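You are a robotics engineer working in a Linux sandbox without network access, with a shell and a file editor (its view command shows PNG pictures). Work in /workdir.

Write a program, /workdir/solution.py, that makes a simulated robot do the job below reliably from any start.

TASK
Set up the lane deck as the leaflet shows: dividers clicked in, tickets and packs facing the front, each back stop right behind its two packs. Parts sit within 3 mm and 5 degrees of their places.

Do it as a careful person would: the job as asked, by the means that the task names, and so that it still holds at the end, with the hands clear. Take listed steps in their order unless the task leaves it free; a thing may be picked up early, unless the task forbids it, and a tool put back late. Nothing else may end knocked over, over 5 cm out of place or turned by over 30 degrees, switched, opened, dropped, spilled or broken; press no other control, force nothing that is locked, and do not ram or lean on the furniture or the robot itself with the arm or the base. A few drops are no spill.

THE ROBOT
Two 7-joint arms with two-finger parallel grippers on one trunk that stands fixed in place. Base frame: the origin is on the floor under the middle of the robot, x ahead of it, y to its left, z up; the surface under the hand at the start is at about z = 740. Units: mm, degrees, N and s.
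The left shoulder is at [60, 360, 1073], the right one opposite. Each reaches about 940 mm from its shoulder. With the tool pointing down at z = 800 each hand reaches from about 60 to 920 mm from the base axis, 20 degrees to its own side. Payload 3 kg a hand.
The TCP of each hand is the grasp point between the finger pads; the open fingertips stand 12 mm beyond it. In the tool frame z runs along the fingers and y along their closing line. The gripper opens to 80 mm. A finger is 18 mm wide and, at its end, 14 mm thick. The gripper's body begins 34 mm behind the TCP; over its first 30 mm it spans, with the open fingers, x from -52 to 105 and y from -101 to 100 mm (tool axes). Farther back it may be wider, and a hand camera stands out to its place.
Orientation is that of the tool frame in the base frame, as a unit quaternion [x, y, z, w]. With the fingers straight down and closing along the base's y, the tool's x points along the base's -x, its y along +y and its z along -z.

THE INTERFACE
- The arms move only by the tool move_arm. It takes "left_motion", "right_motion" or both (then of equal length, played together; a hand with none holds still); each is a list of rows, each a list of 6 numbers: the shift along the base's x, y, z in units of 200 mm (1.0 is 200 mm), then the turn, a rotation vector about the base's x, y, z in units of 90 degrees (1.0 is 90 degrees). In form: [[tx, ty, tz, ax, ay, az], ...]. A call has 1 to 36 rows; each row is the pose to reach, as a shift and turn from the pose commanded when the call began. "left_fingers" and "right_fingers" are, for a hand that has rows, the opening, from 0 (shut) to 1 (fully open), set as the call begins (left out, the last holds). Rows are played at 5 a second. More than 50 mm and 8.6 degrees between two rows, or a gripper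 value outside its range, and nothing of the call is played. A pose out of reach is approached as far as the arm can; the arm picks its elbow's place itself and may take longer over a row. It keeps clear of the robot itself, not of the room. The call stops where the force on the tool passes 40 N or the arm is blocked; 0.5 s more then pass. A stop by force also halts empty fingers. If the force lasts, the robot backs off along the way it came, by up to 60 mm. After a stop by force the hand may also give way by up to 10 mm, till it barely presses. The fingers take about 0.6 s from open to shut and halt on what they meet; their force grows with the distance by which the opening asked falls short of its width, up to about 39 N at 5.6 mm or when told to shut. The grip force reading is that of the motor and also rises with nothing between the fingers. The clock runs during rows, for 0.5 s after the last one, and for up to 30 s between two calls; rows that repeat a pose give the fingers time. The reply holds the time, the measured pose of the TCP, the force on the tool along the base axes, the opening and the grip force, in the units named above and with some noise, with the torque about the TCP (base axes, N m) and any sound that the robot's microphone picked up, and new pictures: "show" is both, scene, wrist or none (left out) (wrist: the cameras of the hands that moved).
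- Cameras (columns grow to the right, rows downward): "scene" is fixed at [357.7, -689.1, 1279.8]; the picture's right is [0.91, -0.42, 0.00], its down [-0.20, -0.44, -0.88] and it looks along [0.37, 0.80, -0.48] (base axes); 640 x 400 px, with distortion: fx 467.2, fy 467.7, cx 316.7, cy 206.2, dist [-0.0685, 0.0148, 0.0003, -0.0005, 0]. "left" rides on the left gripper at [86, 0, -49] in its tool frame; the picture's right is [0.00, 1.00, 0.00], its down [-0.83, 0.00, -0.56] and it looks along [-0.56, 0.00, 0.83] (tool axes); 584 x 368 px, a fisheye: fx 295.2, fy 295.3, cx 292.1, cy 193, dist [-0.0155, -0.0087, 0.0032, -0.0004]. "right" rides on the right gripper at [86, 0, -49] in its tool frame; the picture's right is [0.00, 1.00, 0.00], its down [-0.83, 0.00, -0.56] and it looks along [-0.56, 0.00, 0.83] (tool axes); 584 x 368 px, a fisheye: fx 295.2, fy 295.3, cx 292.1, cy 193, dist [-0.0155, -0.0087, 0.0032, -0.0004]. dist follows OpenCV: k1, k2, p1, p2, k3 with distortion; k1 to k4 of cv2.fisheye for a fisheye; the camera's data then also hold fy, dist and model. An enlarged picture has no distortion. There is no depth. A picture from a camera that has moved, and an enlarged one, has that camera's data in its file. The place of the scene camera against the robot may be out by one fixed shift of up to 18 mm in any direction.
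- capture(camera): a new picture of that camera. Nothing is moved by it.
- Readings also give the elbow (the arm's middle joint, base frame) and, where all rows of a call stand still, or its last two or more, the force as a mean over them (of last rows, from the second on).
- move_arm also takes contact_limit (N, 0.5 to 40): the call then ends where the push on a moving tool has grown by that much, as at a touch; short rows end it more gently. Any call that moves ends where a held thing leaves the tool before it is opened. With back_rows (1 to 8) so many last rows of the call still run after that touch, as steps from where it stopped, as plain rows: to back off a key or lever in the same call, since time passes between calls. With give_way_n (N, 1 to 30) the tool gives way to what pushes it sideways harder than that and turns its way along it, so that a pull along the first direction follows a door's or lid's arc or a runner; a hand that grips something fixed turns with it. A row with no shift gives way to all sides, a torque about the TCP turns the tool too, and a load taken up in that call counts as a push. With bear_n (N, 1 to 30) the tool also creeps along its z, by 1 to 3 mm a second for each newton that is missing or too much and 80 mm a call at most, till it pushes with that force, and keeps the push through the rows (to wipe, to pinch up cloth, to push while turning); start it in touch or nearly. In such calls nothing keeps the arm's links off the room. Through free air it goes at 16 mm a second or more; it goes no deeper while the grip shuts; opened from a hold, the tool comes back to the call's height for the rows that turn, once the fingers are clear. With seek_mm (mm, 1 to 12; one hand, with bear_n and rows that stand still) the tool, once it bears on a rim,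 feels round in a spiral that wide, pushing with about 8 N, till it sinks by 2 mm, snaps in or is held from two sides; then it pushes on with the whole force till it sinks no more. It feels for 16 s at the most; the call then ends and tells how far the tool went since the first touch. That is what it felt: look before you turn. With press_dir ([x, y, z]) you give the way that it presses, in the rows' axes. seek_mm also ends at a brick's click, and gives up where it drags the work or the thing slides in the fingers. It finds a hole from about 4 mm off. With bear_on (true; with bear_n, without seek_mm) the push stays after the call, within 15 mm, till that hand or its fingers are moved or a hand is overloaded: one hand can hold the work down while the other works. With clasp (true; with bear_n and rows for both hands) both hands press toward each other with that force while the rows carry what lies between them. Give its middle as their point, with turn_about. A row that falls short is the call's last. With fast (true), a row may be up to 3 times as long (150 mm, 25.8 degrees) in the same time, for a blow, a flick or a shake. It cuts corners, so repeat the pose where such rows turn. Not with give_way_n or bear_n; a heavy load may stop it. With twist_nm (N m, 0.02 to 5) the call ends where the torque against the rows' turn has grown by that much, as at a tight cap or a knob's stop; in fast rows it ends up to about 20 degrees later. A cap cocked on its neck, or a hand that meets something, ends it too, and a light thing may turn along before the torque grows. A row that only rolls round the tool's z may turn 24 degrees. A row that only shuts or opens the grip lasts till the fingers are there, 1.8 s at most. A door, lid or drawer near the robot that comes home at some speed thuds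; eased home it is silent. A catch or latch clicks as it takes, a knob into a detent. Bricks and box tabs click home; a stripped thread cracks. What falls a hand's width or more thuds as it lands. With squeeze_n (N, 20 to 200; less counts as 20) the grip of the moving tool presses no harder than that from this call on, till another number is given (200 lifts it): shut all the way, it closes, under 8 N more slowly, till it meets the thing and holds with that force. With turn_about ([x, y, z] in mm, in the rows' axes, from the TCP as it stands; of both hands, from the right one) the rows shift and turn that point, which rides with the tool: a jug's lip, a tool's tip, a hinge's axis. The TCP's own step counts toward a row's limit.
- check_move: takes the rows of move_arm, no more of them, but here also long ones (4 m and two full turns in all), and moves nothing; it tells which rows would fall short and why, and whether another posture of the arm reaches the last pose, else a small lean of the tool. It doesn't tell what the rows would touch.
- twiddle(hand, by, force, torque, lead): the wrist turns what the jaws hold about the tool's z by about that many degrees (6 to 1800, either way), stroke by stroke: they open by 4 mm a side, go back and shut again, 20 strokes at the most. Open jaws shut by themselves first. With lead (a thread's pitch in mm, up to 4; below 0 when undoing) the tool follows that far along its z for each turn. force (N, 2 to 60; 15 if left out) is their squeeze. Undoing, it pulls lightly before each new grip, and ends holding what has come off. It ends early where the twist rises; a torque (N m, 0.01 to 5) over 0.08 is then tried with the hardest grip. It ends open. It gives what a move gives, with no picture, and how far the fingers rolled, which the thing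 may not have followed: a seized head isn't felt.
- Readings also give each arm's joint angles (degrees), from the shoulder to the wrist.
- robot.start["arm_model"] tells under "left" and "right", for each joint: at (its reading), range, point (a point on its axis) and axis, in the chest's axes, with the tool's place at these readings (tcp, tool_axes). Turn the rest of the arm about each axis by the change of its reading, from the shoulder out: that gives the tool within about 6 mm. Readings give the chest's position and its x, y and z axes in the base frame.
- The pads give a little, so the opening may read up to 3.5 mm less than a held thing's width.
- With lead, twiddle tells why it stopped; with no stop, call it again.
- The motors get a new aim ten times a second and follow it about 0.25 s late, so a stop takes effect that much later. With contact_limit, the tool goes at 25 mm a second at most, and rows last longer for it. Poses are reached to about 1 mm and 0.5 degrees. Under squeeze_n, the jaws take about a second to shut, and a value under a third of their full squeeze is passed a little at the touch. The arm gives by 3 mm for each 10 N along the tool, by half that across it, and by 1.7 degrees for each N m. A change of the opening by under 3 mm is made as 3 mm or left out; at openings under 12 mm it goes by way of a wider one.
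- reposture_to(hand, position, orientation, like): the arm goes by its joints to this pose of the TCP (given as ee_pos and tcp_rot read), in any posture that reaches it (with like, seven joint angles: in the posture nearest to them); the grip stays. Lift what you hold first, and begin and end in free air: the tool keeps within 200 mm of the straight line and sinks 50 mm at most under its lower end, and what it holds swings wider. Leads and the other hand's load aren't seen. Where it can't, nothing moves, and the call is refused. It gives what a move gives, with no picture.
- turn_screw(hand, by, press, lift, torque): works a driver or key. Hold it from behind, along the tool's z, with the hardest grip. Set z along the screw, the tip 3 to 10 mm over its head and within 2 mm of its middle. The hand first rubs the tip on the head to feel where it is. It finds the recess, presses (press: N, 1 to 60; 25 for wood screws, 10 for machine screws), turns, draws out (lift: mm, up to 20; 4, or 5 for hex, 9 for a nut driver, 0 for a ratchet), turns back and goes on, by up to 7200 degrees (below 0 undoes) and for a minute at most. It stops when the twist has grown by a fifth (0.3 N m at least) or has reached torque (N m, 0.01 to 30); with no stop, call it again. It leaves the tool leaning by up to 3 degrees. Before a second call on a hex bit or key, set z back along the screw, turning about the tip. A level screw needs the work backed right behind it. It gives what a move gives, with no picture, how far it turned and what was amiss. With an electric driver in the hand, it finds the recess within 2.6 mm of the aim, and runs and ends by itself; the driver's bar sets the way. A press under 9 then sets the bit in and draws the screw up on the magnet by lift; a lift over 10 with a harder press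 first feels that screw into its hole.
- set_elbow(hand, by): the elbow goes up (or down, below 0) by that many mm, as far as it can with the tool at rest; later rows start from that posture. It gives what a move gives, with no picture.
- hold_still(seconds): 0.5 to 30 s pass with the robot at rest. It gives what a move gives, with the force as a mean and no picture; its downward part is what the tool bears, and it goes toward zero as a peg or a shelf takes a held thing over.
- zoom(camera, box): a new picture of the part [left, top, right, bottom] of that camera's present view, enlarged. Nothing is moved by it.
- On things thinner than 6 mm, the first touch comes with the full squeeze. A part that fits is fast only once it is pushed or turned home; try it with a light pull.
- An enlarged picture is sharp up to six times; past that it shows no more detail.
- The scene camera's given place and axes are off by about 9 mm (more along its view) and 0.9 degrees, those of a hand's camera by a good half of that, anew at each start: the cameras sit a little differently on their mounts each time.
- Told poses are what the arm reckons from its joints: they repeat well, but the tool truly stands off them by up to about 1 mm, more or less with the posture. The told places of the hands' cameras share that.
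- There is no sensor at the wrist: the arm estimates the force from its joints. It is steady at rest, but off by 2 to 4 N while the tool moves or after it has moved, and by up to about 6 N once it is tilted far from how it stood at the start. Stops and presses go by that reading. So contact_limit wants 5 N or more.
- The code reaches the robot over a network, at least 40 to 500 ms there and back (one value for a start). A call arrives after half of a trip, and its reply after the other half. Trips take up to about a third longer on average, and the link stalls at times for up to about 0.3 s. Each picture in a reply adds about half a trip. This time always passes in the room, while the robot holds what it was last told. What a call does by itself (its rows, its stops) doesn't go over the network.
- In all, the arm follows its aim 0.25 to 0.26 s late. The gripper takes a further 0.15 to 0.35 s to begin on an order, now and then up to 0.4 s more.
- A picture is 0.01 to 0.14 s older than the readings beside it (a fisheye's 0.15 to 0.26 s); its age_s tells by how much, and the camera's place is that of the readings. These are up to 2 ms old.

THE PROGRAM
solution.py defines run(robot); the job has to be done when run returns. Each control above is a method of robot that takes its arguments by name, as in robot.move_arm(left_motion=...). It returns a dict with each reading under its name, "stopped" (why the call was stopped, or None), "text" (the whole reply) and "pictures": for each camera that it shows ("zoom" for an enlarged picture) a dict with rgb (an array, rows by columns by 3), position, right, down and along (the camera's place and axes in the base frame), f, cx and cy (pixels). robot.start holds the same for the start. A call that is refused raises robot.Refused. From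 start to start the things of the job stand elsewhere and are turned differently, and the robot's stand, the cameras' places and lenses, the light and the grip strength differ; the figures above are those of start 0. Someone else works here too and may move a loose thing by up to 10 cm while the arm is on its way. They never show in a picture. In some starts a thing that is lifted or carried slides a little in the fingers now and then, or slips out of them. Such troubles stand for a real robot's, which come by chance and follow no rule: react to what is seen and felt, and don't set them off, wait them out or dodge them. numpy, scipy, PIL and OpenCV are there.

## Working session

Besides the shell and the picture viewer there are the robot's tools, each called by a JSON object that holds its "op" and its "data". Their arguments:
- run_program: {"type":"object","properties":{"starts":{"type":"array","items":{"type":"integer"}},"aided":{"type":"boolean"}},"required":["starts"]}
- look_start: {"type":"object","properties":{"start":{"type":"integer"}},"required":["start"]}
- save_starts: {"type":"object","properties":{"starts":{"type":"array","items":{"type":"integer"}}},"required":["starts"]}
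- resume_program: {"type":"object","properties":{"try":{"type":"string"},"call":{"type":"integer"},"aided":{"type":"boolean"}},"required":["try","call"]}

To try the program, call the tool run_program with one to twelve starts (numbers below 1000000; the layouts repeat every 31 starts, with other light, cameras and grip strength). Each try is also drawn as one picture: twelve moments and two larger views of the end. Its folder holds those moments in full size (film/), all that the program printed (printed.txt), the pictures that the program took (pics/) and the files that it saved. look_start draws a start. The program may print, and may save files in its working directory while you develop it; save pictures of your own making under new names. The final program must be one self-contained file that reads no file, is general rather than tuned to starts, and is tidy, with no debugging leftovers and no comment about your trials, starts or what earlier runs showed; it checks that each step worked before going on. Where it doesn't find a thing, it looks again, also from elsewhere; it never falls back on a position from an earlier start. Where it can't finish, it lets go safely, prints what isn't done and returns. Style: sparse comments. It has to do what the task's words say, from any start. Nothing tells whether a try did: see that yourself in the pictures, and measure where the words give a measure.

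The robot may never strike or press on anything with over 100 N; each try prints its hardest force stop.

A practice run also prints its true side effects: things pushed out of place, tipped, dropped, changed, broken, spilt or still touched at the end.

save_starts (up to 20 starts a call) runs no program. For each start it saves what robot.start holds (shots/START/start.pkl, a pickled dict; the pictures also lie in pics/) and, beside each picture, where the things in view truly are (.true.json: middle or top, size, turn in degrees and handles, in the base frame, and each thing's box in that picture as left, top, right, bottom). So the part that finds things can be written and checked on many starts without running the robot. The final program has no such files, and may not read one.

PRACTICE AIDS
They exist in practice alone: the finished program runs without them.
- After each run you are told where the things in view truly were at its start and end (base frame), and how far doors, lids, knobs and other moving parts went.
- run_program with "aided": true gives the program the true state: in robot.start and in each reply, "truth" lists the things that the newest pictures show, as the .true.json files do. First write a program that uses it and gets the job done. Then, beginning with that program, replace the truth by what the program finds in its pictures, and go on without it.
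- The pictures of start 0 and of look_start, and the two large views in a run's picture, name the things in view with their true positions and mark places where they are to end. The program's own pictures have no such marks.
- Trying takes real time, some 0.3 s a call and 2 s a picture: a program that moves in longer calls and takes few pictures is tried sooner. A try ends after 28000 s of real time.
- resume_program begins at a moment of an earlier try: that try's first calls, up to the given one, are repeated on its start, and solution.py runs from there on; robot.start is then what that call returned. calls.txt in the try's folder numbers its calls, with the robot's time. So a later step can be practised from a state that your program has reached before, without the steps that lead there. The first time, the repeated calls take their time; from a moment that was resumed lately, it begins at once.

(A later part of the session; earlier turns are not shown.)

```bash
cd /workdir && cat src/c_hand.py src/d_grips.py src/e_bench.py
```

```text
# ---------------------------------------------------------------- hands

UPPER_ARM, LOWER_ARM, ELBOW_KINK, WRIST_OFFSET, WRIST_BACK = 326.6, 392.8, 12.1, 88.0, 207.0
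FOREARM = Shape(box((-55, 55), (-55, 55), (-55, 400)), step=25.0)


def forearm(wrist, elbow):
    along = unit(elbow - wrist)
    return FOREARM, frame(wrist, along, unit(np.cross(along, [0.1, 1, 0])))


class Posture:
    """How an arm stands at a tool pose, with its elbow up.

    spare: how far it stays short of its full stretch. swivel, bend, roll: the wrist's three joints,
    the last from the middle of its range. margin: the least leeway in any of these.
    """

    def __init__(self, shoulder, T):
        z, flange = T[:3, 2], carry(T, [0, 0, -WRIST_BACK])
        way = flange - shoulder
        self.spare = UPPER_ARM + LOWER_ARM - np.hypot(np.linalg.norm(way - way @ z * z) - WRIST_OFFSET, way @ z)
        out = unit(way - way @ z * z)
        for _ in range(3):
            way = flange - WRIST_OFFSET * out - shoulder
            span, side = np.linalg.norm(way), unit(np.cross(Z, way))
            dip = np.arccos(np.clip((span ** 2 + LOWER_ARM ** 2 - UPPER_ARM ** 2) / (2 * span * LOWER_ARM), -1, 1))
            line, along = (np.cos(a) * way / span + np.sin(a) * np.cross(side, way / span)
                           for a in (dip, dip + np.radians(ELBOW_KINK)))
            out = unit(along - along @ z * z)
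        self.forearm = forearm(flange, shoulder + way - LOWER_ARM * line)
        hinge = np.cross(out, z)
        self.swivel = heading([hinge @ side, np.cross(side, hinge) @ along])
        self.bend = np.degrees(np.arccos(along @ z))
        self.roll = wrap(heading([-T[:3, 0] @ out, -T[:3, 0] @ hinge]) + 45.0 * np.sign(shoulder[1]))
        self.margin = min(self.spare - 10.0, 158.0 - abs(self.roll), 2.0 * (self.bend - 10.0), 125.0 - abs(self.swivel))


class Hand:
    """One arm with its gripper and camera. held: what it holds, with its pose in the tool frame."""

    def __init__(self, robot, side):
        self.robot, self.side = robot, side
        self.sign = 1.0 if side == "left" else -1.0
        self.read(robot.start)
        self.optics = robot.start["pictures"][side]
        self.mount = inv(self.pose) @ told_pose(self.optics)
        self.skew = np.zeros(6)
        self.shoulder = np.add(robot.start["chest position"], robot.start["arm_model"][side]["point"][0])
        self.home = tool((410, 470 * self.sign, 1050), -30 * self.sign)
        self.other = self.held = self.width = None

    def read(self, reply):
        self.reply = reply
        self.pose = shift(*reply[self.side + "_ee_pos"])
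        self.pose[:3, :3] = Rotation.from_quat(reply[self.side + "_tcp_rot"]).as_matrix()
        self.gap, self.joints = reply[self.side + "_finger_gap"], reply[self.side + "_joint angles"]
        self.force, self.heard = reply[self.side + "_contact_force"], str(reply.get("heard"))

    @property
    def load(self):
        return self.held and self.held.moved(self.pose @ self.held.pose)

    @property
    def solid(self):
        return gripper(round(self.gap)), self.pose

    @property
    def arm(self):
        return [self.solid, forearm(carry(self.pose, [0, 0, -WRIST_BACK]), np.array(self.reply[self.side + "_elbow"]))]

    def posture(self, T):
        return Posture(self.shoulder, T)

    def spare(self, T):
        return self.posture(T).spare

    def strain(self, *poses):
        """A penalty for poses near the arm's limits or far on the other arm's side; infinite beyond the limits."""
        across = max(0.0, -self.sign * poses[0][1, 3] - 170.0) / 20.0
        return across + max(max(0.0, 15.0 - arm.margin) / 8.0 + (abs(arm.roll) / 130.0) ** 3 if arm.margin > 0 else np.inf
                            for arm in map(self.posture, poses))

    def path(self, start, goal, step):
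        """Poses along a straight line; the tool turns the way round that the wrist allows."""
        a, b = (heading([T[1, 1] - T[0, 0], -T[1, 0] - T[0, 1]]) for T in (start, goal))
        b = wrap(b, a + self.posture(goal).roll - self.posture(start).roll)
        lean_a, lean_b = rotvec(start @ inv(tool(0 * X, a))), rotvec(goal @ inv(tool(0 * X, b)))
        way = goal[:3, 3] - start[:3, 3]
        n = int(max(1, np.ceil(np.linalg.norm(way) / step),
                    np.ceil((abs(b - a) + np.linalg.norm(lean_b - lean_a)) / min(8.0, step / 3))))
        return [shift(*start[:3, 3] + s * way) @ turn(*lean_a + s * (lean_b - lean_a)) @ tool(0 * X, a + s * (b - a))
                for s in (np.r_[0.4 / n, np.arange(1, n) / n, 1 - 0.4 / n, 1.0] if n > 1 else [1.0])]

    def play(self, poses, opening=None, **options):
        """One call of move_arm; gives the reason why it stopped, if it did."""
        options[self.side + "_motion"] = [np.r_[(T[:3, 3] - self.pose[:3, 3]) / 200.0,
                                                rotvec(T @ inv(self.pose)) / 90.0].tolist() for T in poses]
        if opening is not None:
            options[self.side + "_fingers"] = float(np.clip(opening / 80.0, 0.0, 1.0))
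        self.read(self.robot.move_arm(**options))
        if self.held and ("left the tool" in (self.reply["stopped"] or "") or not self.grips(self.width)):
            lost, self.held = self.load, None
            raise Trouble(f"the {lost} slipped out of the {self.side} hand", lost.middle)
        return self.reply["stopped"]

    def move(self, *goals, step=40.0, **options):
        poses = []
        for goal in goals:
            poses += self.path(poses[-1] if poses else self.pose, goal, step) + [goal]
        while poses:
            n = 1
            while n < min(36, len(poses)) and apart(self.pose, poses[n])[1] < 130.0:
                n += 1
            stopped = self.play(poses[:n], **options)
            if stopped or apart(self.pose, poses[n - 1])[0] > 25.0:
                return stopped or "fell short"
            poses = poses[n:]
        return None

    def lift_elbow(self):
        """The elbow sags sideways as the arm moves about; raising it keeps the shoulder off its limits."""
        before = np.inf
        while 15.0 < abs(self.joints[2]) < before - 5.0:
            before = abs(self.joints[2])
            self.read(self.robot.set_elbow(hand=self.side, by=300))

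    @property
    def wound(self):
        return abs(self.joints[2]) > 70.0 or abs(self.joints[4]) > 140.0 or self.joints[5] < 0.0

    def unwind(self):
        """Takes the hand up and home, with the arm in its usual posture."""
        self.move(at_height(self.pose, max(self.pose[2, 3], TABLE_Z + 270.0)), step=28.0)
        if self.pose[2, 3] > TABLE_Z + 230.0:
            self.read(self.robot.reposture_to(hand=self.side, position=self.home[:3, 3].tolist(),
                                              orientation=Rotation.from_matrix(self.home[:3, :3]).as_quat().tolist(),
                                              like=self.robot.start[self.side + "_joint angles"]))

    def creep(self, *goals, limit=8.0):
        """A slow move that ends at a touch; gives by how much it stayed short."""
        self.move(*goals, step=5.0, contact_limit=limit)
        return apart(self.pose, goals[-1])[0]

    def grips(self, width):
        return max(1.0, width - 4.5) < self.gap < width + 3.0

    def open(self, opening):
        self.held = None
        for _ in range(3):
            if abs(self.gap - opening) > 2.0:
                self.play([self.pose] * 3, opening=opening, squeeze_n=200)

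    def shut(self, squeeze):
        self.play([self.pose] * 6, opening=0.0, squeeze_n=squeeze)
        for _ in range(3):
            before = self.gap
            self.play([self.pose])
            if before - self.gap < 0.4:
                break

    def viewpoint(self, target, distance, yaw, slant):
        """Tool pose whose camera faces the target, slant degrees off the vertical."""
        along = (tool((0, 0, 0), 0.0) @ self.mount)[:3, 2]
        T = tool((0, 0, 0), yaw, np.degrees(np.arctan2(along[0], -along[2])) - slant)
        camera = T @ self.mount
        return shift(*(np.asarray(target) - distance * camera[:3, 2] - camera[:3, 3])) @ T

    def look(self, points=None):
        """A whole picture, or an enlarged one that takes in the given points."""
        if points is None:
            picture = self.robot.capture(camera=self.side)["pictures"][self.side]
        else:
            height, width = self.optics["rgb"].shape[:2]
            uv = lens(self.optics, carry(inv(self.pose @ self.mount @ twist(self.skew)), points))
            low = np.clip(uv.min(0) - 6, 0, [width - 40, height - 40])
            high = np.clip(uv.max(0) + 6, low + 40, [width, height])
            picture = self.robot.zoom(camera=self.side, box=[int(v) for v in (*low, *high)])["pictures"]["zoom"]
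        return View(picture, self, [self.solid, self.other.solid])


# ---------------------------------------------------------------- grips

class Grip:
    """A tool pose in a thing's frame, the width between the pads, and a penalty for awkwardness."""

    def __init__(self, pose, width, cost=0.0):
        self.pose, self.width, self.cost = pose, width, cost
        self.release = min(80, max(15, width + 7))
        self.openings = sorted({min(80, width + 28), min(80, width + 16), self.release}, reverse=True)


def grips(*rows):
    """Rows: closing line, width, where the fingers enter, their way in, depth, leans, penalty. All are mirrored."""
    found = {}
    for closing, width, entry, way, depth, leans, cost in rows:
        for mirror, sign, side, lean in product(box((1, -1), (1, -1), (1,)), (1, -1), (1, -1), leans):
            way_in = carry(turn(*(side * lean * closing)), way * mirror)
            T = frame(entry * mirror + depth * way_in, way_in, sign * closing)
            found[tuple(T.round(2).ravel())] = Grip(T, width, cost + lean / 12.0)
    return sorted(found.values(), key=lambda grip: grip.cost)


LEANS = (0, 15, 30)
GRIPS = {
    DIVIDER: grips((Y, 3, (0, 0, 52), -Z, 11, LEANS, 0), (Y, 3, (26, 0, 52), -Z, 11, LEANS, 2),
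                   (Y, 3, (58, 0, 26), -X, 11, LEANS, 4), (Z, 52, (28, 0, 26), Y, 0, (0,), 3)),
    FENCE: grips((Y, 4, (0, 0, 40), -Z, 9, LEANS, 0), (Y, 4, (18, 0, 40), -Z, 9, LEANS, 2),
                 (Y, 4, (36, 0, 20), -X, 9, LEANS, 4), (Y, 4, (0, 0, 0), Z, 9, LEANS, 4),
                 (Z, 40, (22, 0, 20), Y, 0, (0,), 3), (X, 72, (0, 0, 12), Y, 0, (0,), 5)),
    STOP: grips((Y, 3, (0, 0, 84), -Z, 2.5, LEANS, 0), (X, 46, (0, 0, 84), -Z, 11, (10, 20, 28, 35), 3),
                (Y, 3, (23, 0, 45), -X, 9, LEANS, 4), (Y, 3, (0, 0, 0), Z, 12, LEANS, 4),
                (X, 46, (0, 0, 28), Y, 0, (0,), 3)),
    PACK: grips((Y, 26, (0, 0, 56), -Z, 9, LEANS, 0), (Y, 26, (16, 0, 56), -Z, 9, LEANS, 2),
                (X, 72, (0, 0, 56), -Z, 12, (*LEANS, 45), 4), (Y, 26, (36, 0, 28), -X, 9, LEANS, 4),
                (Y, 26, (0, 0, 0), Z, 9, LEANS, 4), (Z, 56, (14, -13, 28), Y, 10, LEANS, 3),
                (X, 72, (0, -13, 22), Y, 10, LEANS, 5))}
BACK_OFF = 70.0


def lowest(solid):
    return carry(solid[1], solid[0].corners)[:, 2].min()


def reach_for(thing, grip):
    """The tool pose that takes a resting thing, and the grip that results.

    The closing line is made level if it nearly is, and the fingertips stay on or above the table.
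    """
    T = thing.stood().pose @ grip.pose
    if abs(T[2, 1]) < 0.18:
        closing = unit(T[:3, 1] * [1, 1, 0])
        T = frame(T[:3, 3], unit(np.cross(T[:3, 0], closing)), closing)
    tips = carry(T, box((-9, 9), (-grip.width / 2 - 20, grip.width / 2 + 20), (TIP,)))[:, 2].min()
    back = max(0.0, TABLE_Z - tips) / -T[2, 2]
    return T @ shift(z=-back), Grip(grip.pose @ shift(z=-back), grip.width, grip.cost + 50 * (back > TIP - 1.0))


def stands(kind, grip):
    """Whether a thing held so can be set down upright on the table."""
    return 0 in kind.rests and grip.pose[2, 2] < -0.65 and lowest((gripper(grip.release), grip.pose)) > 4.0


def room_between(giving, taking):
    """The least room between two hands on one thing, from the one's coming to the other's leaving."""
    if giving.pose[:3, 2] @ taking.pose[:3, 2] > 0.35:
        return 0.0
    one, other = gripper(giving.release), gripper(taking.openings[1])
    room = 10.0
    for a, b in ((0, 0), (0, -20), (-20, 0), (0, -45), (-45, 0)):
        if room > 0:
            room = clearance((one, giving.pose @ shift(z=a)), [(other, taking.pose @ shift(z=b))], room)
    return room


def meeting(giver, giving, taking):
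    """The penalty, and the pose of a thing, for two grips on it to form a V in front of the robot."""
    left, right = (giving.pose, taking.pose)[::int(giver.sign)]
    vee = inv(frame((left + right)[:3, 3] / 2, -unit((left + right)[:3, 2]), unit((right - left)[:3, 2])))
    options = []
    for yaw in (0, -20, 20, -40, 40):
        pose = shift(490, 0, 840) @ turn(z=yaw) @ vee
        options.append((abs(yaw) / 40 + sum(hand.strain(pose @ grip.pose, shift(z=60) @ pose @ grip.pose @ shift(z=-100))
                                            for hand, grip in ((giver, giving), (giver.other, taking))), pose))
    return min(options, key=lambda entry: entry[0])


# ---------------------------------------------------------------- the bench

def lane_places(kind, x, z):
    return [Thing(kind, "white" if kind is STOP else colour, shift(x, y, z) @ turn(z=-90))
            for colour, y in reversed(LANES.items())]


# The leaflet's steps; poses in the deck's frame.
STEPS = [[Thing(DIVIDER, "blue", shift(0, y, -10)) for y in GROOVES], lane_places(FENCE, FENCE_X, -10),
         lane_places(PACK, PACK_X[0], 0), lane_places(PACK, PACK_X[1], 0), lane_places(STOP, STOP_X, -10)]
PLACES = [place for step in STEPS for place in step]
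SORTS = list({(place.kind, place.colour): place for place in PLACES}.values())
# The wall, and the other kit with its leaflet.
KEEP_OUT = [(Shape(points, step=150.0), np.eye(4)) for points in (
    box((1075, 1100), (-800, 1200), (740, 1600)), box((300, 1075), (640, 1200), (740, 820)),
    box((760, 1075), (620, 1200), (740, 1020)))]
TABLE = (Shape(box((200, 1100), (-800, 1200), (700, TABLE_Z)), step=400.0), np.eye(4))
TIGHT = (1.5, 1.5, 0.01, 0.01, 0.01, 1.5)
NEAR = (3.0, 3.0, 0.01, 0.01, 0.01, 3.0)
SLIDES = (0, -12, 12, -24, 24, -36, 36)


class Bench:
    """What is known to be where."""

    def __init__(self):
        self.deck = self.rack = self.leaflet = None
        self.things = []

    def solids(self, without=None, form="bulk"):
        things = [thing for thing in (*self.things, self.rack, self.leaflet) if thing and thing is not without]
        return [getattr(thing, form) for thing in things] + [(DECK, self.deck)] * (self.deck is not None)

    def screens(self, without=None):
        """What may hide a thing from a camera."""
        return self.solids(without, "solid")

    def target(self, place):
        return place.moved(self.deck @ place.pose)

    def stock(self, sort):
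        return [thing for thing in self.things if (thing.kind, thing.colour) == (sort.kind, sort.colour)]

    def missing(self, sort):
        return sum((place.kind, place.colour) == (sort.kind, sort.colour) for place in PLACES) - len(self.stock(sort))

    def offset(self, thing, place):
        """A thing's shift from a place along the deck's axes, and its turn from it."""
        target = self.target(place)
        angle = min(apart(way.pose, target.pose)[1] for way in thing.ways())
        return (thing.middle - target.middle) @ self.deck[:3, :3], angle

    def seated(self, place):
        return any(thing.place is place for thing in self.things)

    def racked(self):
        return [thing for thing in self.things if self.rack and thing.upright
                and RACK.shape.depth(carry(inv(self.rack.pose) @ thing.pose, [(0, 0, 2)]))[0] < 0]

    def move_deck(self, pose):
        for thing in self.things:
            x, y, z = carry(inv(self.deck), thing.middle)
            if abs(x) < 75 and abs(y) < 136 and z > 0:
                thing.pose = pose @ inv(self.deck) @ thing.pose
        self.deck = pose

    def track_deck(self, views, covers=(), spans=(0, 20)):
        """Brings the deck's pose up to date, and the views into line with it."""
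        covers = [thing.solid for thing in self.things] + list(covers)
        for span in spans:
            guess = self.deck
            if span:
                guess = spot(views, guess, RIMS, (span, span), np.linspace(-span, span, 11) / 5, covers * (span < 40))[0]
            riders = [(shape, guess @ inv(self.deck) @ pose) for shape, pose in covers] if span > 40 else covers
            pose, share = register(views, guess, (3.0, 2.0, 1.2), riders)
            if share > 0.55:
                return self.move_deck(pose)
            for view in views:
                view.nudge = np.zeros(6)
        raise Trouble("the deck does not show where it was", self.deck[:3, 3])

    def find_leaflet(self, views):
        guess = spot(views, shift(870, -150, TABLE_Z) @ turn(z=-90), LEAFLET_EDGE, (260, 130), np.arange(-24, 25, 2))[0]
        self.leaflet = fit(Thing(LEAFLET, None, guess), views, LEVEL, (14, 8, 4))[0]

    def match(self, thing, views, freedom=TIGHT, reaches=(6, 4, 2), slides=(0,), fitter=fit):
        """A thing's pose as the views show it, if they show it about where it is thought to be."""
        screens = self.screens(thing)
        guesses = [thing.moved(thing.pose @ shift(x)) for x in slides]
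        seen, support = best_fit(fitter, guesses, views, freedom, reaches, screens)
        body = filled(seen, views, screens)
        least = 0.35 if thing.kind is PACK and body > 0.7 else 0.5
        return seen.pose if support > least and body > 0.3 else None

    def confirm(self, thing, *args):
        pose = self.match(thing, *args)
        thing.pose = thing.pose if pose is None else pose
        return pose is not None

    def borne_out(self, thing, views):
        screens = self.screens(thing)
        views = best_views(thing, [view for view in views if len(outline(view, thing, screens)) > 20])
        if thing.clicked or len(views) < 2 or not thing.place and self.confirm(thing, views, LEVEL):
            return True
        return sum(self.match(thing, [view]) is not None for view in views) >= (1 if thing.place else 0.6 * len(views))

    def find_rack(self, hull):
        def parts(rack):
            return [Thing(FENCE if x < 0 else STOP, None, rack.pose @ shift(x, y, z)) for x, y, z in RACK_SLOTS]

        tried, before = [], self.rack
        for guess in hull.guesses(Thing(RACK, "wood", None), self.things, TABLE_Z, 5) + [before] * bool(before):
            for rack in guess.flips()[:2]:
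                views = best_views(rack, hull.views)
                for reaches in ((16,), (10,), (5, 3)):
                    rack, support = fit(rack, views, LEVEL, reaches, [part.solid for part in parts(rack)])
                hint = sum(filled(Thing(FENCE, colour, part.pose), views, ())
                           for part in parts(rack)[:3] for colour in LANES)
                if support > 0.5:
                    tried.append((support + hint + 0.3 * bool(before and apart(rack.pose, before.pose)[1] < 60),
                                  rack, views))
        if tried:
            _, self.rack, views = max(tried, key=lambda entry: entry[0])
            slots = [part for part in parts(self.rack) if not any(overlap(part, thing) for thing in self.things)]
            for slot in slots:
                screens = self.screens() + [part.solid for part in slots if part is not slot]
                options = []
                for sort in SORTS:
                    if sort.kind is slot.kind and self.missing(sort) > 0:
                        thing, support = fit(sort.moved(slot.pose), views, TIGHT, (3, 2), screens)
                        options.append((support * filled(thing, views, screens), thing))
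                support, thing = max(options, key=lambda entry: entry[0], default=(0.0, None))
                if support > (0.5 if slot.kind is STOP else 0.25):
                    self.things.append(fit_any_way(thing, views, TIGHT, (4, 2), screens)[0])

    def take_stock(self, views, low, high, leaning):
        """Forgets the things that the views don't bear out, and seeks all that are missing."""
        for thing in list(self.things):
            if np.all((low < thing.middle[:2]) & (thing.middle[:2] < high)) and not self.borne_out(thing, views):
                self.things.remove(thing)
        for thing in map(self.target, PLACES if leaning else ()):
            if self.missing(thing) > 0 and not any(overlap(thing, other) for other in self.things):
                self.things += [thing] * self.confirm(thing, views)
        hull = Hull(views, (*low, TABLE_Z + 2), (*high, TABLE_Z + 125))
        if any(self.missing(sort) for sort in SORTS if sort.kind in (FENCE, STOP)):
            self.find_rack(hull)
        for floor in (TABLE_Z, self.deck[2, 3], None) if leaning else (TABLE_Z,):
            for sort in SORTS:
                fixed = [solid for solid in self.screens() if solid[0] in (DECK, RACK.shape, LEAFLET.shape)]
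                self.things += hull.seek(sort, self.things, fixed, self.missing(sort), floor)

    def room(self, T, opening, solids, held=None, enough=30.0):
        room = clearance((gripper(round(opening)), T), solids, enough)
        return clearance((held.kind.bulk, T @ held.pose), solids, room) if held else room

    def pick_cost(self, hand, thing, T, grip):
        """The penalty for taking a thing at this tool pose, and the widest opening that has room."""
        cost = hand.strain(T, T @ shift(z=-BACK_OFF), shift(z=45) @ T) + grip.cost
        if cost < 50:
            solids = self.solids(thing) + KEEP_OUT
            for number, opening in enumerate(grip.openings):
                if lowest((gripper(opening), T)) > TABLE_Z - 1.5:
                    room = min(self.room(U, opening, solids, enough=8.0)
                               for U in (T, T @ shift(z=-25), T @ shift(z=-BACK_OFF), shift(z=45) @ T))
                    if room > (3.0 if opening > grip.release else 1.0):
                        return cost + 0.5 * number + (8.0 - room) / 3.0, opening
        return np.inf, None

    def put_cost(self, hand, thing, grip):
        """The penalty for setting a thing down at its pose with this grip."""
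        T = thing.pose @ grip.pose
        cost = hand.strain(T, shift(z=75) @ T) if T[2, 2] < -0.65 else np.inf
        if cost < np.inf:
            solids = self.solids() + KEEP_OUT + [TABLE]
            if min(self.room(U, grip.release, solids, enough=2.0)
                   for U in (T, shift(z=20) @ T, T @ shift(z=-25))) < 0.4:
                return np.inf
        return cost
```

```bash
cd /workdir && sed -n 1,330p src/f_job.py
```

```text
# ---------------------------------------------------------------- the job

# Yaw, slant and distance of the left hand's views; the right hand's are mirrored.
DECK_VIEWS = ((-90, 34, 290), (-135, 40, 300), (45, 34, 290), (0, 50, 260), (0, 15, 300))
ROUND_VIEWS = ((0, 18, 400), (-45, 42, 420), (-95, 36, 400))
CLOSE_VIEWS = ((40, 35, 300), (-15, 12, 300), (-20, 45, 300), (-80, 40, 300), (-140, 30, 300))
IN_HAND = (6.0, 0.35, 6.0, 0.35, 8.0, 0.25)
HIGH, LOW = 68.0, 9.0
ROOM, VIEW_SLACK, PUSH_ROOM, LANE_PLAY = 20.0, 70.0, 23.0, 2.3


class Job:
    def __init__(self, robot):
        self.robot, self.bench = robot, Bench()
        self.hands = left, right = Hand(robot, "left"), Hand(robot, "right")
        left.other, right.other = right, left
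        self.shunned, self.tries, self.drawn = Counter(), Counter(), np.zeros(3)

    # ---- getting about

    def route(self, hand, goal, opening):
        """Waypoints to a goal that keep clear of everything known, or None."""
        bench, other = self.bench, hand.other
        solids, arm = bench.solids() + KEEP_OUT + [TABLE], other.arm + [other.load.bulk] if other.held else other.arm

        def leeway(T):
            posture = hand.posture(T)
            return np.array([bench.room(T, opening, solids, hand.held, ROOM),
                             bench.room(T, opening, arm, hand.held, ROOM + 15.0) - 15.0,
                             clearance(posture.forearm, arm + [bench.leaflet.solid], ROOM),
                             min(posture.margin, 0.0) + ROOM])

        def free(start, end, least=ROOM):
            poses = hand.path(start, end, 24.0)
            return all(np.all(leeway(T) > least - 1.5) for T in poses[::4] + poses)

        def exits(T, least):
            ways = [0 * Z] + [length * unit(way) for length in (40, 90, 150, 230) for way in (
                Z, -T[:3, 2], Z - X, -X, hand.sign * Y, hand.sign * Y + Z, hand.sign * Y - X)]
            clear = (shift(*way) @ T for way in ways if leeway(shift(*way) @ T).min() > ROOM - 1.5)
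            return [U for U in clear if free(T, U, least)]

        start = hand.pose
        first, last = leeway(start) - [0, 3, 6, 8], leeway(goal) - [0, 3, 6, 8]
        if last[0] < 0.5 or last[1:3].min() < (-15.0 if other.held else 5.0):
            return None
        if min(first[0], last[0]) >= ROOM and free(start, goal):
            return [goal]
        routes = [[a, b, goal] for a, b in product(exits(start, first), exits(goal, last))]
        routes.sort(key=lambda route: np.linalg.norm(np.diff([T[:3, 3] for T in [start] + route], axis=0), axis=1).sum())
        for a, b, _ in routes[:150] + routes[150::5]:
            if free(a, b):
                return [T for T, end in ((a, start), (b, goal)) if apart(T, end)[0] > 1.0] + [goal]
        return None

    def travel(self, hand, goal, opening=None, slack=5.0):
        if max(apart(hand.pose, goal)) < 0.8 and (opening is None or abs(opening - hand.gap) < 2.0):
            return
        if hand.wound:
            hand.unwind()
        width = max(hand.gap, opening or 0.0)
        route = self.route(hand, goal, width)
        if not route and not hand.other.held and goal is not hand.home:
            self.retire(hand.other)
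            route = self.route(hand, goal, width)
        if not route:
            raise Trouble(f"the {hand.side} hand finds no free way")
        hand.move(*route, step=28.0 if hand.held else 42.0, opening=opening)
        if hand.reply["stopped"]:
            raise Trouble(f"the {hand.side} hand met something on its way", hand.pose[:3, 3])
        if max(apart(hand.pose, goal)) > slack:
            hand.unwind()
            raise Trouble(f"the {hand.side} hand did not get there")
        hand.lift_elbow()

    def retire(self, hand):
        if apart(hand.pose, hand.home)[0] > 20.0:
            self.travel(hand, hand.home)

    def nearer(self, point):
        return min(self.hands, key=lambda hand: np.linalg.norm(hand.shoulder - point))

    def face(self, hand, thing, busy=()):
        """Takes a camera to where it sees a thing's side well; busy: the other hand's tool poses to come."""
        busy = [solid for T in busy for solid in ((gripper(round(hand.other.gap)), T), hand.other.posture(T).forearm)]
        screens = self.bench.screens(thing) + busy
        solids = self.bench.solids() + KEEP_OUT + [TABLE]
        points = carry(thing.pose, thing.kind.shape.point[::3])
        stations = product((240, 310, 370, 460), range(0, 360, 15), (25, 45, 60))
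        rated = []
        for T in [hand.pose] + [hand.viewpoint(thing.middle, *station) for station in stations]:
            camera = T @ hand.mount
            sight = carry(inv(camera), thing.middle)
            aside = hand.sign * (T[1, 3] - thing.middle[1]) > 90.0 or not busy
            if aside and unit(sight)[2] > 0.95 and hand.posture(T).margin > 18.0:
                square = min(abs(unit(camera[:3, 3] - thing.middle) @ thing.pose[:3, 1]), 0.7)
                shown = 1.0 - hidden(camera[:3, 3], points, screens).mean()
                cost = max(sight[2], 4 * sight[2] - 1140) / 1500 + np.dot(apart(hand.pose, T), (1 / 4000, 1 / 1500))
                rated.append((shown * (0.4 + square) - cost, T))
        for _, T in sorted(rated, key=lambda entry: -entry[0]):
            if self.bench.room(T, 80, solids) > 25.0 and self.bench.room(T, 80, busy, enough=50.0) > 45.0 \
                    and clearance(hand.posture(T).forearm, busy) > 25.0 and (not busy or self.route(hand, T, 80)):
                return self.travel(hand, T, 80, VIEW_SLACK)
        return self.retire(hand)

    # ---- looking

    def tour(self, hand, target, stations, points=None):
        views = []
        for yaw, slant, distance in stations:
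            T = hand.viewpoint(target, distance, yaw * hand.sign, slant)
            if hand.strain(T) < 3.0 and self.bench.room(T, 80, self.bench.solids() + KEEP_OUT) > 20.0:
                self.travel(hand, T, 80, VIEW_SLACK)
                views.append(hand.look(points))
        return views

    def begin(self):
        """Finds the deck and the leaflet, and works out how the cameras sit on their mounts."""
        bench = self.bench
        views = [View(self.robot.start["pictures"][hand.side], hand, [hand.solid]) for hand in self.hands]
        for aside in (150, 0, 300, None):
            bench.find_leaflet(views)
            deck, match = max((spot([view], shift(640, 0, TABLE_Z + DECK_HEIGHT), RIMS, (180, 260), range(-21, 22, 3))
                               for view in views), key=lambda entry: entry[1])
            if match > 0.4:
                break
            if aside is None:
                raise Trouble("the deck is not to be seen")
            for hand in self.hands:
                views += self.tour(hand, (640, aside * hand.sign, 760), ROUND_VIEWS[:1])
        bench.deck, views = deck, []
        for hand in self.hands:
            self.retire(hand.other)
            views += self.tour(hand, deck[:3, 3], DECK_VIEWS, carry(deck, box((-95, 85), (-155, 155), (0,))))
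        bench.deck = calibrate(views, deck)

    def survey(self, leaning=False):
        views = []
        for hand in self.hands:
            self.retire(hand.other)
            views += self.tour(hand, (690, self.bench.deck[1, 3] + 260 * hand.sign, 760), ROUND_VIEWS)
        self.bench.track_deck(views, spans=(0, 20, 120))
        if not self.bench.things:
            self.bench.find_leaflet(views)
        self.bench.take_stock(views, (360, -600), (1010, 620), leaning)

    def search(self, point):
        """Looks round a point from all sides, and over the whole bench if anything is still missing."""
        hand, point = self.nearer(point), np.r_[point[:2], TABLE_Z + 30]
        self.retire(hand.other)
        views = self.tour(hand, point, CLOSE_VIEWS)
        if len(views) > 1:
            if np.linalg.norm(point - self.bench.deck[:3, 3]) < 150.0:
                self.bench.track_deck(views, spans=(0, 20, 120))
            self.bench.take_stock(views, point[:2] - 190, point[:2] + 190, leaning=True)
        if any(self.bench.missing(sort) for sort in SORTS):
            self.survey(leaning=True)

    def examine(self, thing):
        """Makes sure of where a loose thing is and which way round; gives the view of it."""
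        hand = self.nearer(thing.middle)
        self.face(hand, thing)
        view = hand.look(thing.corners(20))
        if not self.bench.confirm(thing, [view], NEAR, (6, 4, 2), SLIDES, fit_any_way):
            self.bench.things.remove(thing)
            raise Trouble(f"the {thing} is not where it was", thing.middle)
        return view

    def inspect(self, hand, views, turned=False):
        """Measures how a thing sits in the hand."""
        screens = self.bench.screens()
        slips = [shift(x) for x in SLIDES[:5]] + [turn(y=angle) for angle in (-15, 15, -30, 30, -45, 45, -60, 60)]
        guesses = [hand.held.moved(hand.pose @ slip @ hand.held.clamped().pose) for slip in slips + [shift(z=10)]]
        load, support = best_fit(fit_any_way if turned else fit, guesses, views, IN_HAND, (9, 6, 3, 1.5),
                                 screens, hand.pose)
        if support < 0.35:
            raise Trouble(f"the {load} does not show well in the hand")
        hand.held.pose = inv(hand.pose) @ load.pose

    # ---- planning

    def landing(self, place):
        """Where a thing is let go; a rear pack is set down farther back, to leave room for a finger."""
        rear = place in STEPS[3]
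        return place.moved(self.bench.deck @ shift(x=PUSH_ROOM * rear) @ place.pose)

    def place_cost(self, hand, grip, place):
        return min(self.bench.put_cost(hand, way, grip) for way in self.landing(place).ways())

    def onward(self, hand, grip, place):
        """The penalty for what follows a grip, and the other hand's grip if the thing has to change hands."""
        cost = self.place_cost(hand, grip, place)
        if cost < np.inf:
            return cost, None
        if stands(place.kind, grip):
            return 10.0, None
        best = (40.0, None)
        for taking in GRIPS[place.kind]:
            cost = 12.0 + taking.cost + self.shunned[hand.other, taking]
            if cost < best[0] and taking.width < 30.0:
                cost += min(self.place_cost(hand.other, taking, place), 8.0 if stands(place.kind, taking) else 16.0)
                room = room_between(grip, taking) if cost < best[0] else 0.0
                if room > 3.0:
                    cost += (10.0 - room) / 2.0 + meeting(hand, grip, taking)[0]
                    best = min(best, (cost, taking), key=lambda entry: entry[0])
        return best

    def plan(self, thing, place):
        """The cheapest way to take a thing for a place: penalty, hand and grip."""
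        options = []
        for hand, grip in product(self.hands, GRIPS[thing.kind]):
            if (thing.pose @ grip.pose)[2, 2] < -0.65:
                T, taken = reach_for(thing, grip)
                options.append((hand.strain(T) + taken.cost + self.shunned[hand, grip], hand, grip, T, taken))
        best, tries = (np.inf, None, None), 0
        for least, hand, grip, T, taken in sorted(options, key=lambda entry: entry[0]):
            if least >= best[0] or tries > 24:
                break
            cost = self.bench.pick_cost(hand, thing, T, taken)[0] + self.shunned[hand, grip]
            if cost < best[0]:
                cost, tries = cost + self.onward(hand, taken, place)[0], tries + 1
                best = min(best, (cost, hand, grip), key=lambda entry: entry[0])
        return best

    # ---- handling

    def take(self, hand, thing, grip):
        hand.shut(20 if thing.kind is PACK else 200)
        if not hand.grips(grip.width):
            hand.open(grip.openings[1])
            return False
        hand.held, hand.width = thing.moved(inv(grip.pose)), grip.width
        return True

    def grasp(self, hand, thing, grip, side_view):
        bench = self.bench
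        self.shunned[hand, grip] += 2
        T, taken = reach_for(thing, grip)
        self.travel(hand, T @ shift(z=-BACK_OFF), bench.pick_cost(hand, thing, T, taken)[1])
        view, before = hand.look(), thing.pose
        if not bench.confirm(thing, [view], NEAR, (5, 3, 2), SLIDES):
            bench.things.remove(thing)
            raise Trouble(f"the {thing} is not where it was", thing.middle)
        if apart(before, thing.pose)[0] < 5.0:
            bench.confirm(thing, [view, side_view], NEAR, (4, 2))
        T, taken = reach_for(thing, grip)
        if hand.creep(T @ shift(z=-BACK_OFF + 15), T) > 3.5 or not self.take(hand, thing, taken):
            hand.move(T @ shift(z=-BACK_OFF), step=12.0)
            raise Trouble(f"the {hand.side} hand missed the {thing}", thing.middle)
        bench.things.remove(thing)

    def pick(self, thing, place):
        view = self.examine(thing)
        _, hand, grip = self.plan(thing, place)
        if not hand:
            raise Trouble(f"no hand can get at the {thing}", thing.middle)
        self.grasp(hand, thing, grip, view)
        hand.move(shift(z=15) @ hand.pose, step=5.0)
        hand.move(shift(z=30) @ hand.pose, step=12.0)
        return hand

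    def rack_way(self):
        """How to slide the rack: nearer while parts in it are out of reach, and back once none is."""
        bench, parts = self.bench, self.bench.racked()
        hand = self.nearer(bench.rack.middle)
        solids = [(DECK, bench.deck), bench.leaflet.solid] + [thing.bulk for thing in bench.things if thing not in parts]

        def spare(way):
            return min(max(hand.spare(shift(*way) @ part.pose @ grip.pose) for grip in GRIPS[part.kind] if grip.cost < 1.5)
                       for part in parts)

        def free(way):
            return all(clearance((RACK.shape, shift(*way * share) @ bench.rack.pose), solids) > 6.0 for share in (0.5, 1))

        if np.linalg.norm(self.drawn) > 12.0:
            shares = (1.0, 0.8, 0.6) if len(parts) == 1 else (1.0,)
            return next((way for way in np.outer(shares, -self.drawn) if spare(way) > 14.0 and free(way)), None)
        if spare(np.zeros(3)) > 14.0:
            return None
        toward = heading(hand.shoulder - bench.rack.middle)
        ways = [carry(turn(z=toward + angle), (length, 0, 0)) for length in range(20, 121, 10) for angle in (0, -25, 25, -50, 50)]
        return max(filter(free, ways), key=lambda way: min(spare(way), 25.0), default=None)

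    def slide_rack(self, way):
        """Slides the rack over the table, holding it by the nearest part that stands in it."""
        bench, hand = self.bench, self.nearer(self.bench.rack.middle)
        thing = min(bench.racked(), key=lambda part: np.linalg.norm(part.middle - hand.shoulder))
        view = self.examine(thing)
        cost, grip = min(((bench.pick_cost(hand, thing, thing.pose @ grip.pose, grip)[0]
                           + hand.strain(shift(*way) @ thing.pose @ grip.pose), grip)
                          for grip in GRIPS[thing.kind] if grip.cost < 3.0), key=lambda entry: entry[0])
        if cost == np.inf:
            raise Trouble("the rack is out of reach", thing.middle)
        self.grasp(hand, thing, grip, view)
        start = hand.pose
        hand.creep(shift(*way) @ start, limit=10.0)
        way = (hand.pose - start)[:3, 3] * [1, 1, 0]
        for part in bench.racked() + [bench.rack]:
            part.pose = shift(*way) @ part.pose
        self.drawn = self.drawn + way
        self.let_go(hand)

    def let_go(self, hand):
        thing = hand.load
        hand.open(Grip(None, hand.width).release)
        self.bench.things.append(thing)
        hand.move(hand.pose @ shift(z=-25), hand.pose @ shift(z=-BACK_OFF), step=12.0)
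        return thing

    def hand_over(self, giver, taking):
        taker, giving = giver.other, Grip(inv(giver.held.pose), giver.width)
        solids = self.bench.solids() + KEEP_OUT + [TABLE]
        self.shunned[taker, taking] += 1
        for rise in range(0, 170, 20):
            pose = shift(z=rise) @ meeting(giver, giving, taking)[1]
            if min(self.bench.room(pose @ giving.pose, 80, solids, giver.held),
                   self.bench.room(pose @ taking.pose, 80, solids)) > 25.0:
                break
        self.travel(giver, pose @ giving.pose)
        self.travel(taker, pose @ taking.pose @ shift(z=-100), taking.openings[1])
        self.inspect(giver, [giver.look(), taker.look()])
        if room_between(Grip(inv(giver.held.pose), giver.width), taking) < 1.0:
            raise Trouble(f"the {giver.held} sits askew in the hand")
        T = giver.load.pose @ taking.pose
        taker.move(T @ shift(z=-65), step=15.0)
        if taker.creep(T) > 3.0 or not self.take(taker, giver.held, taking):
            taker.move(T @ shift(z=-100), step=15.0)
            raise Trouble(f"the {taker.side} hand missed the {giver.held}")
```

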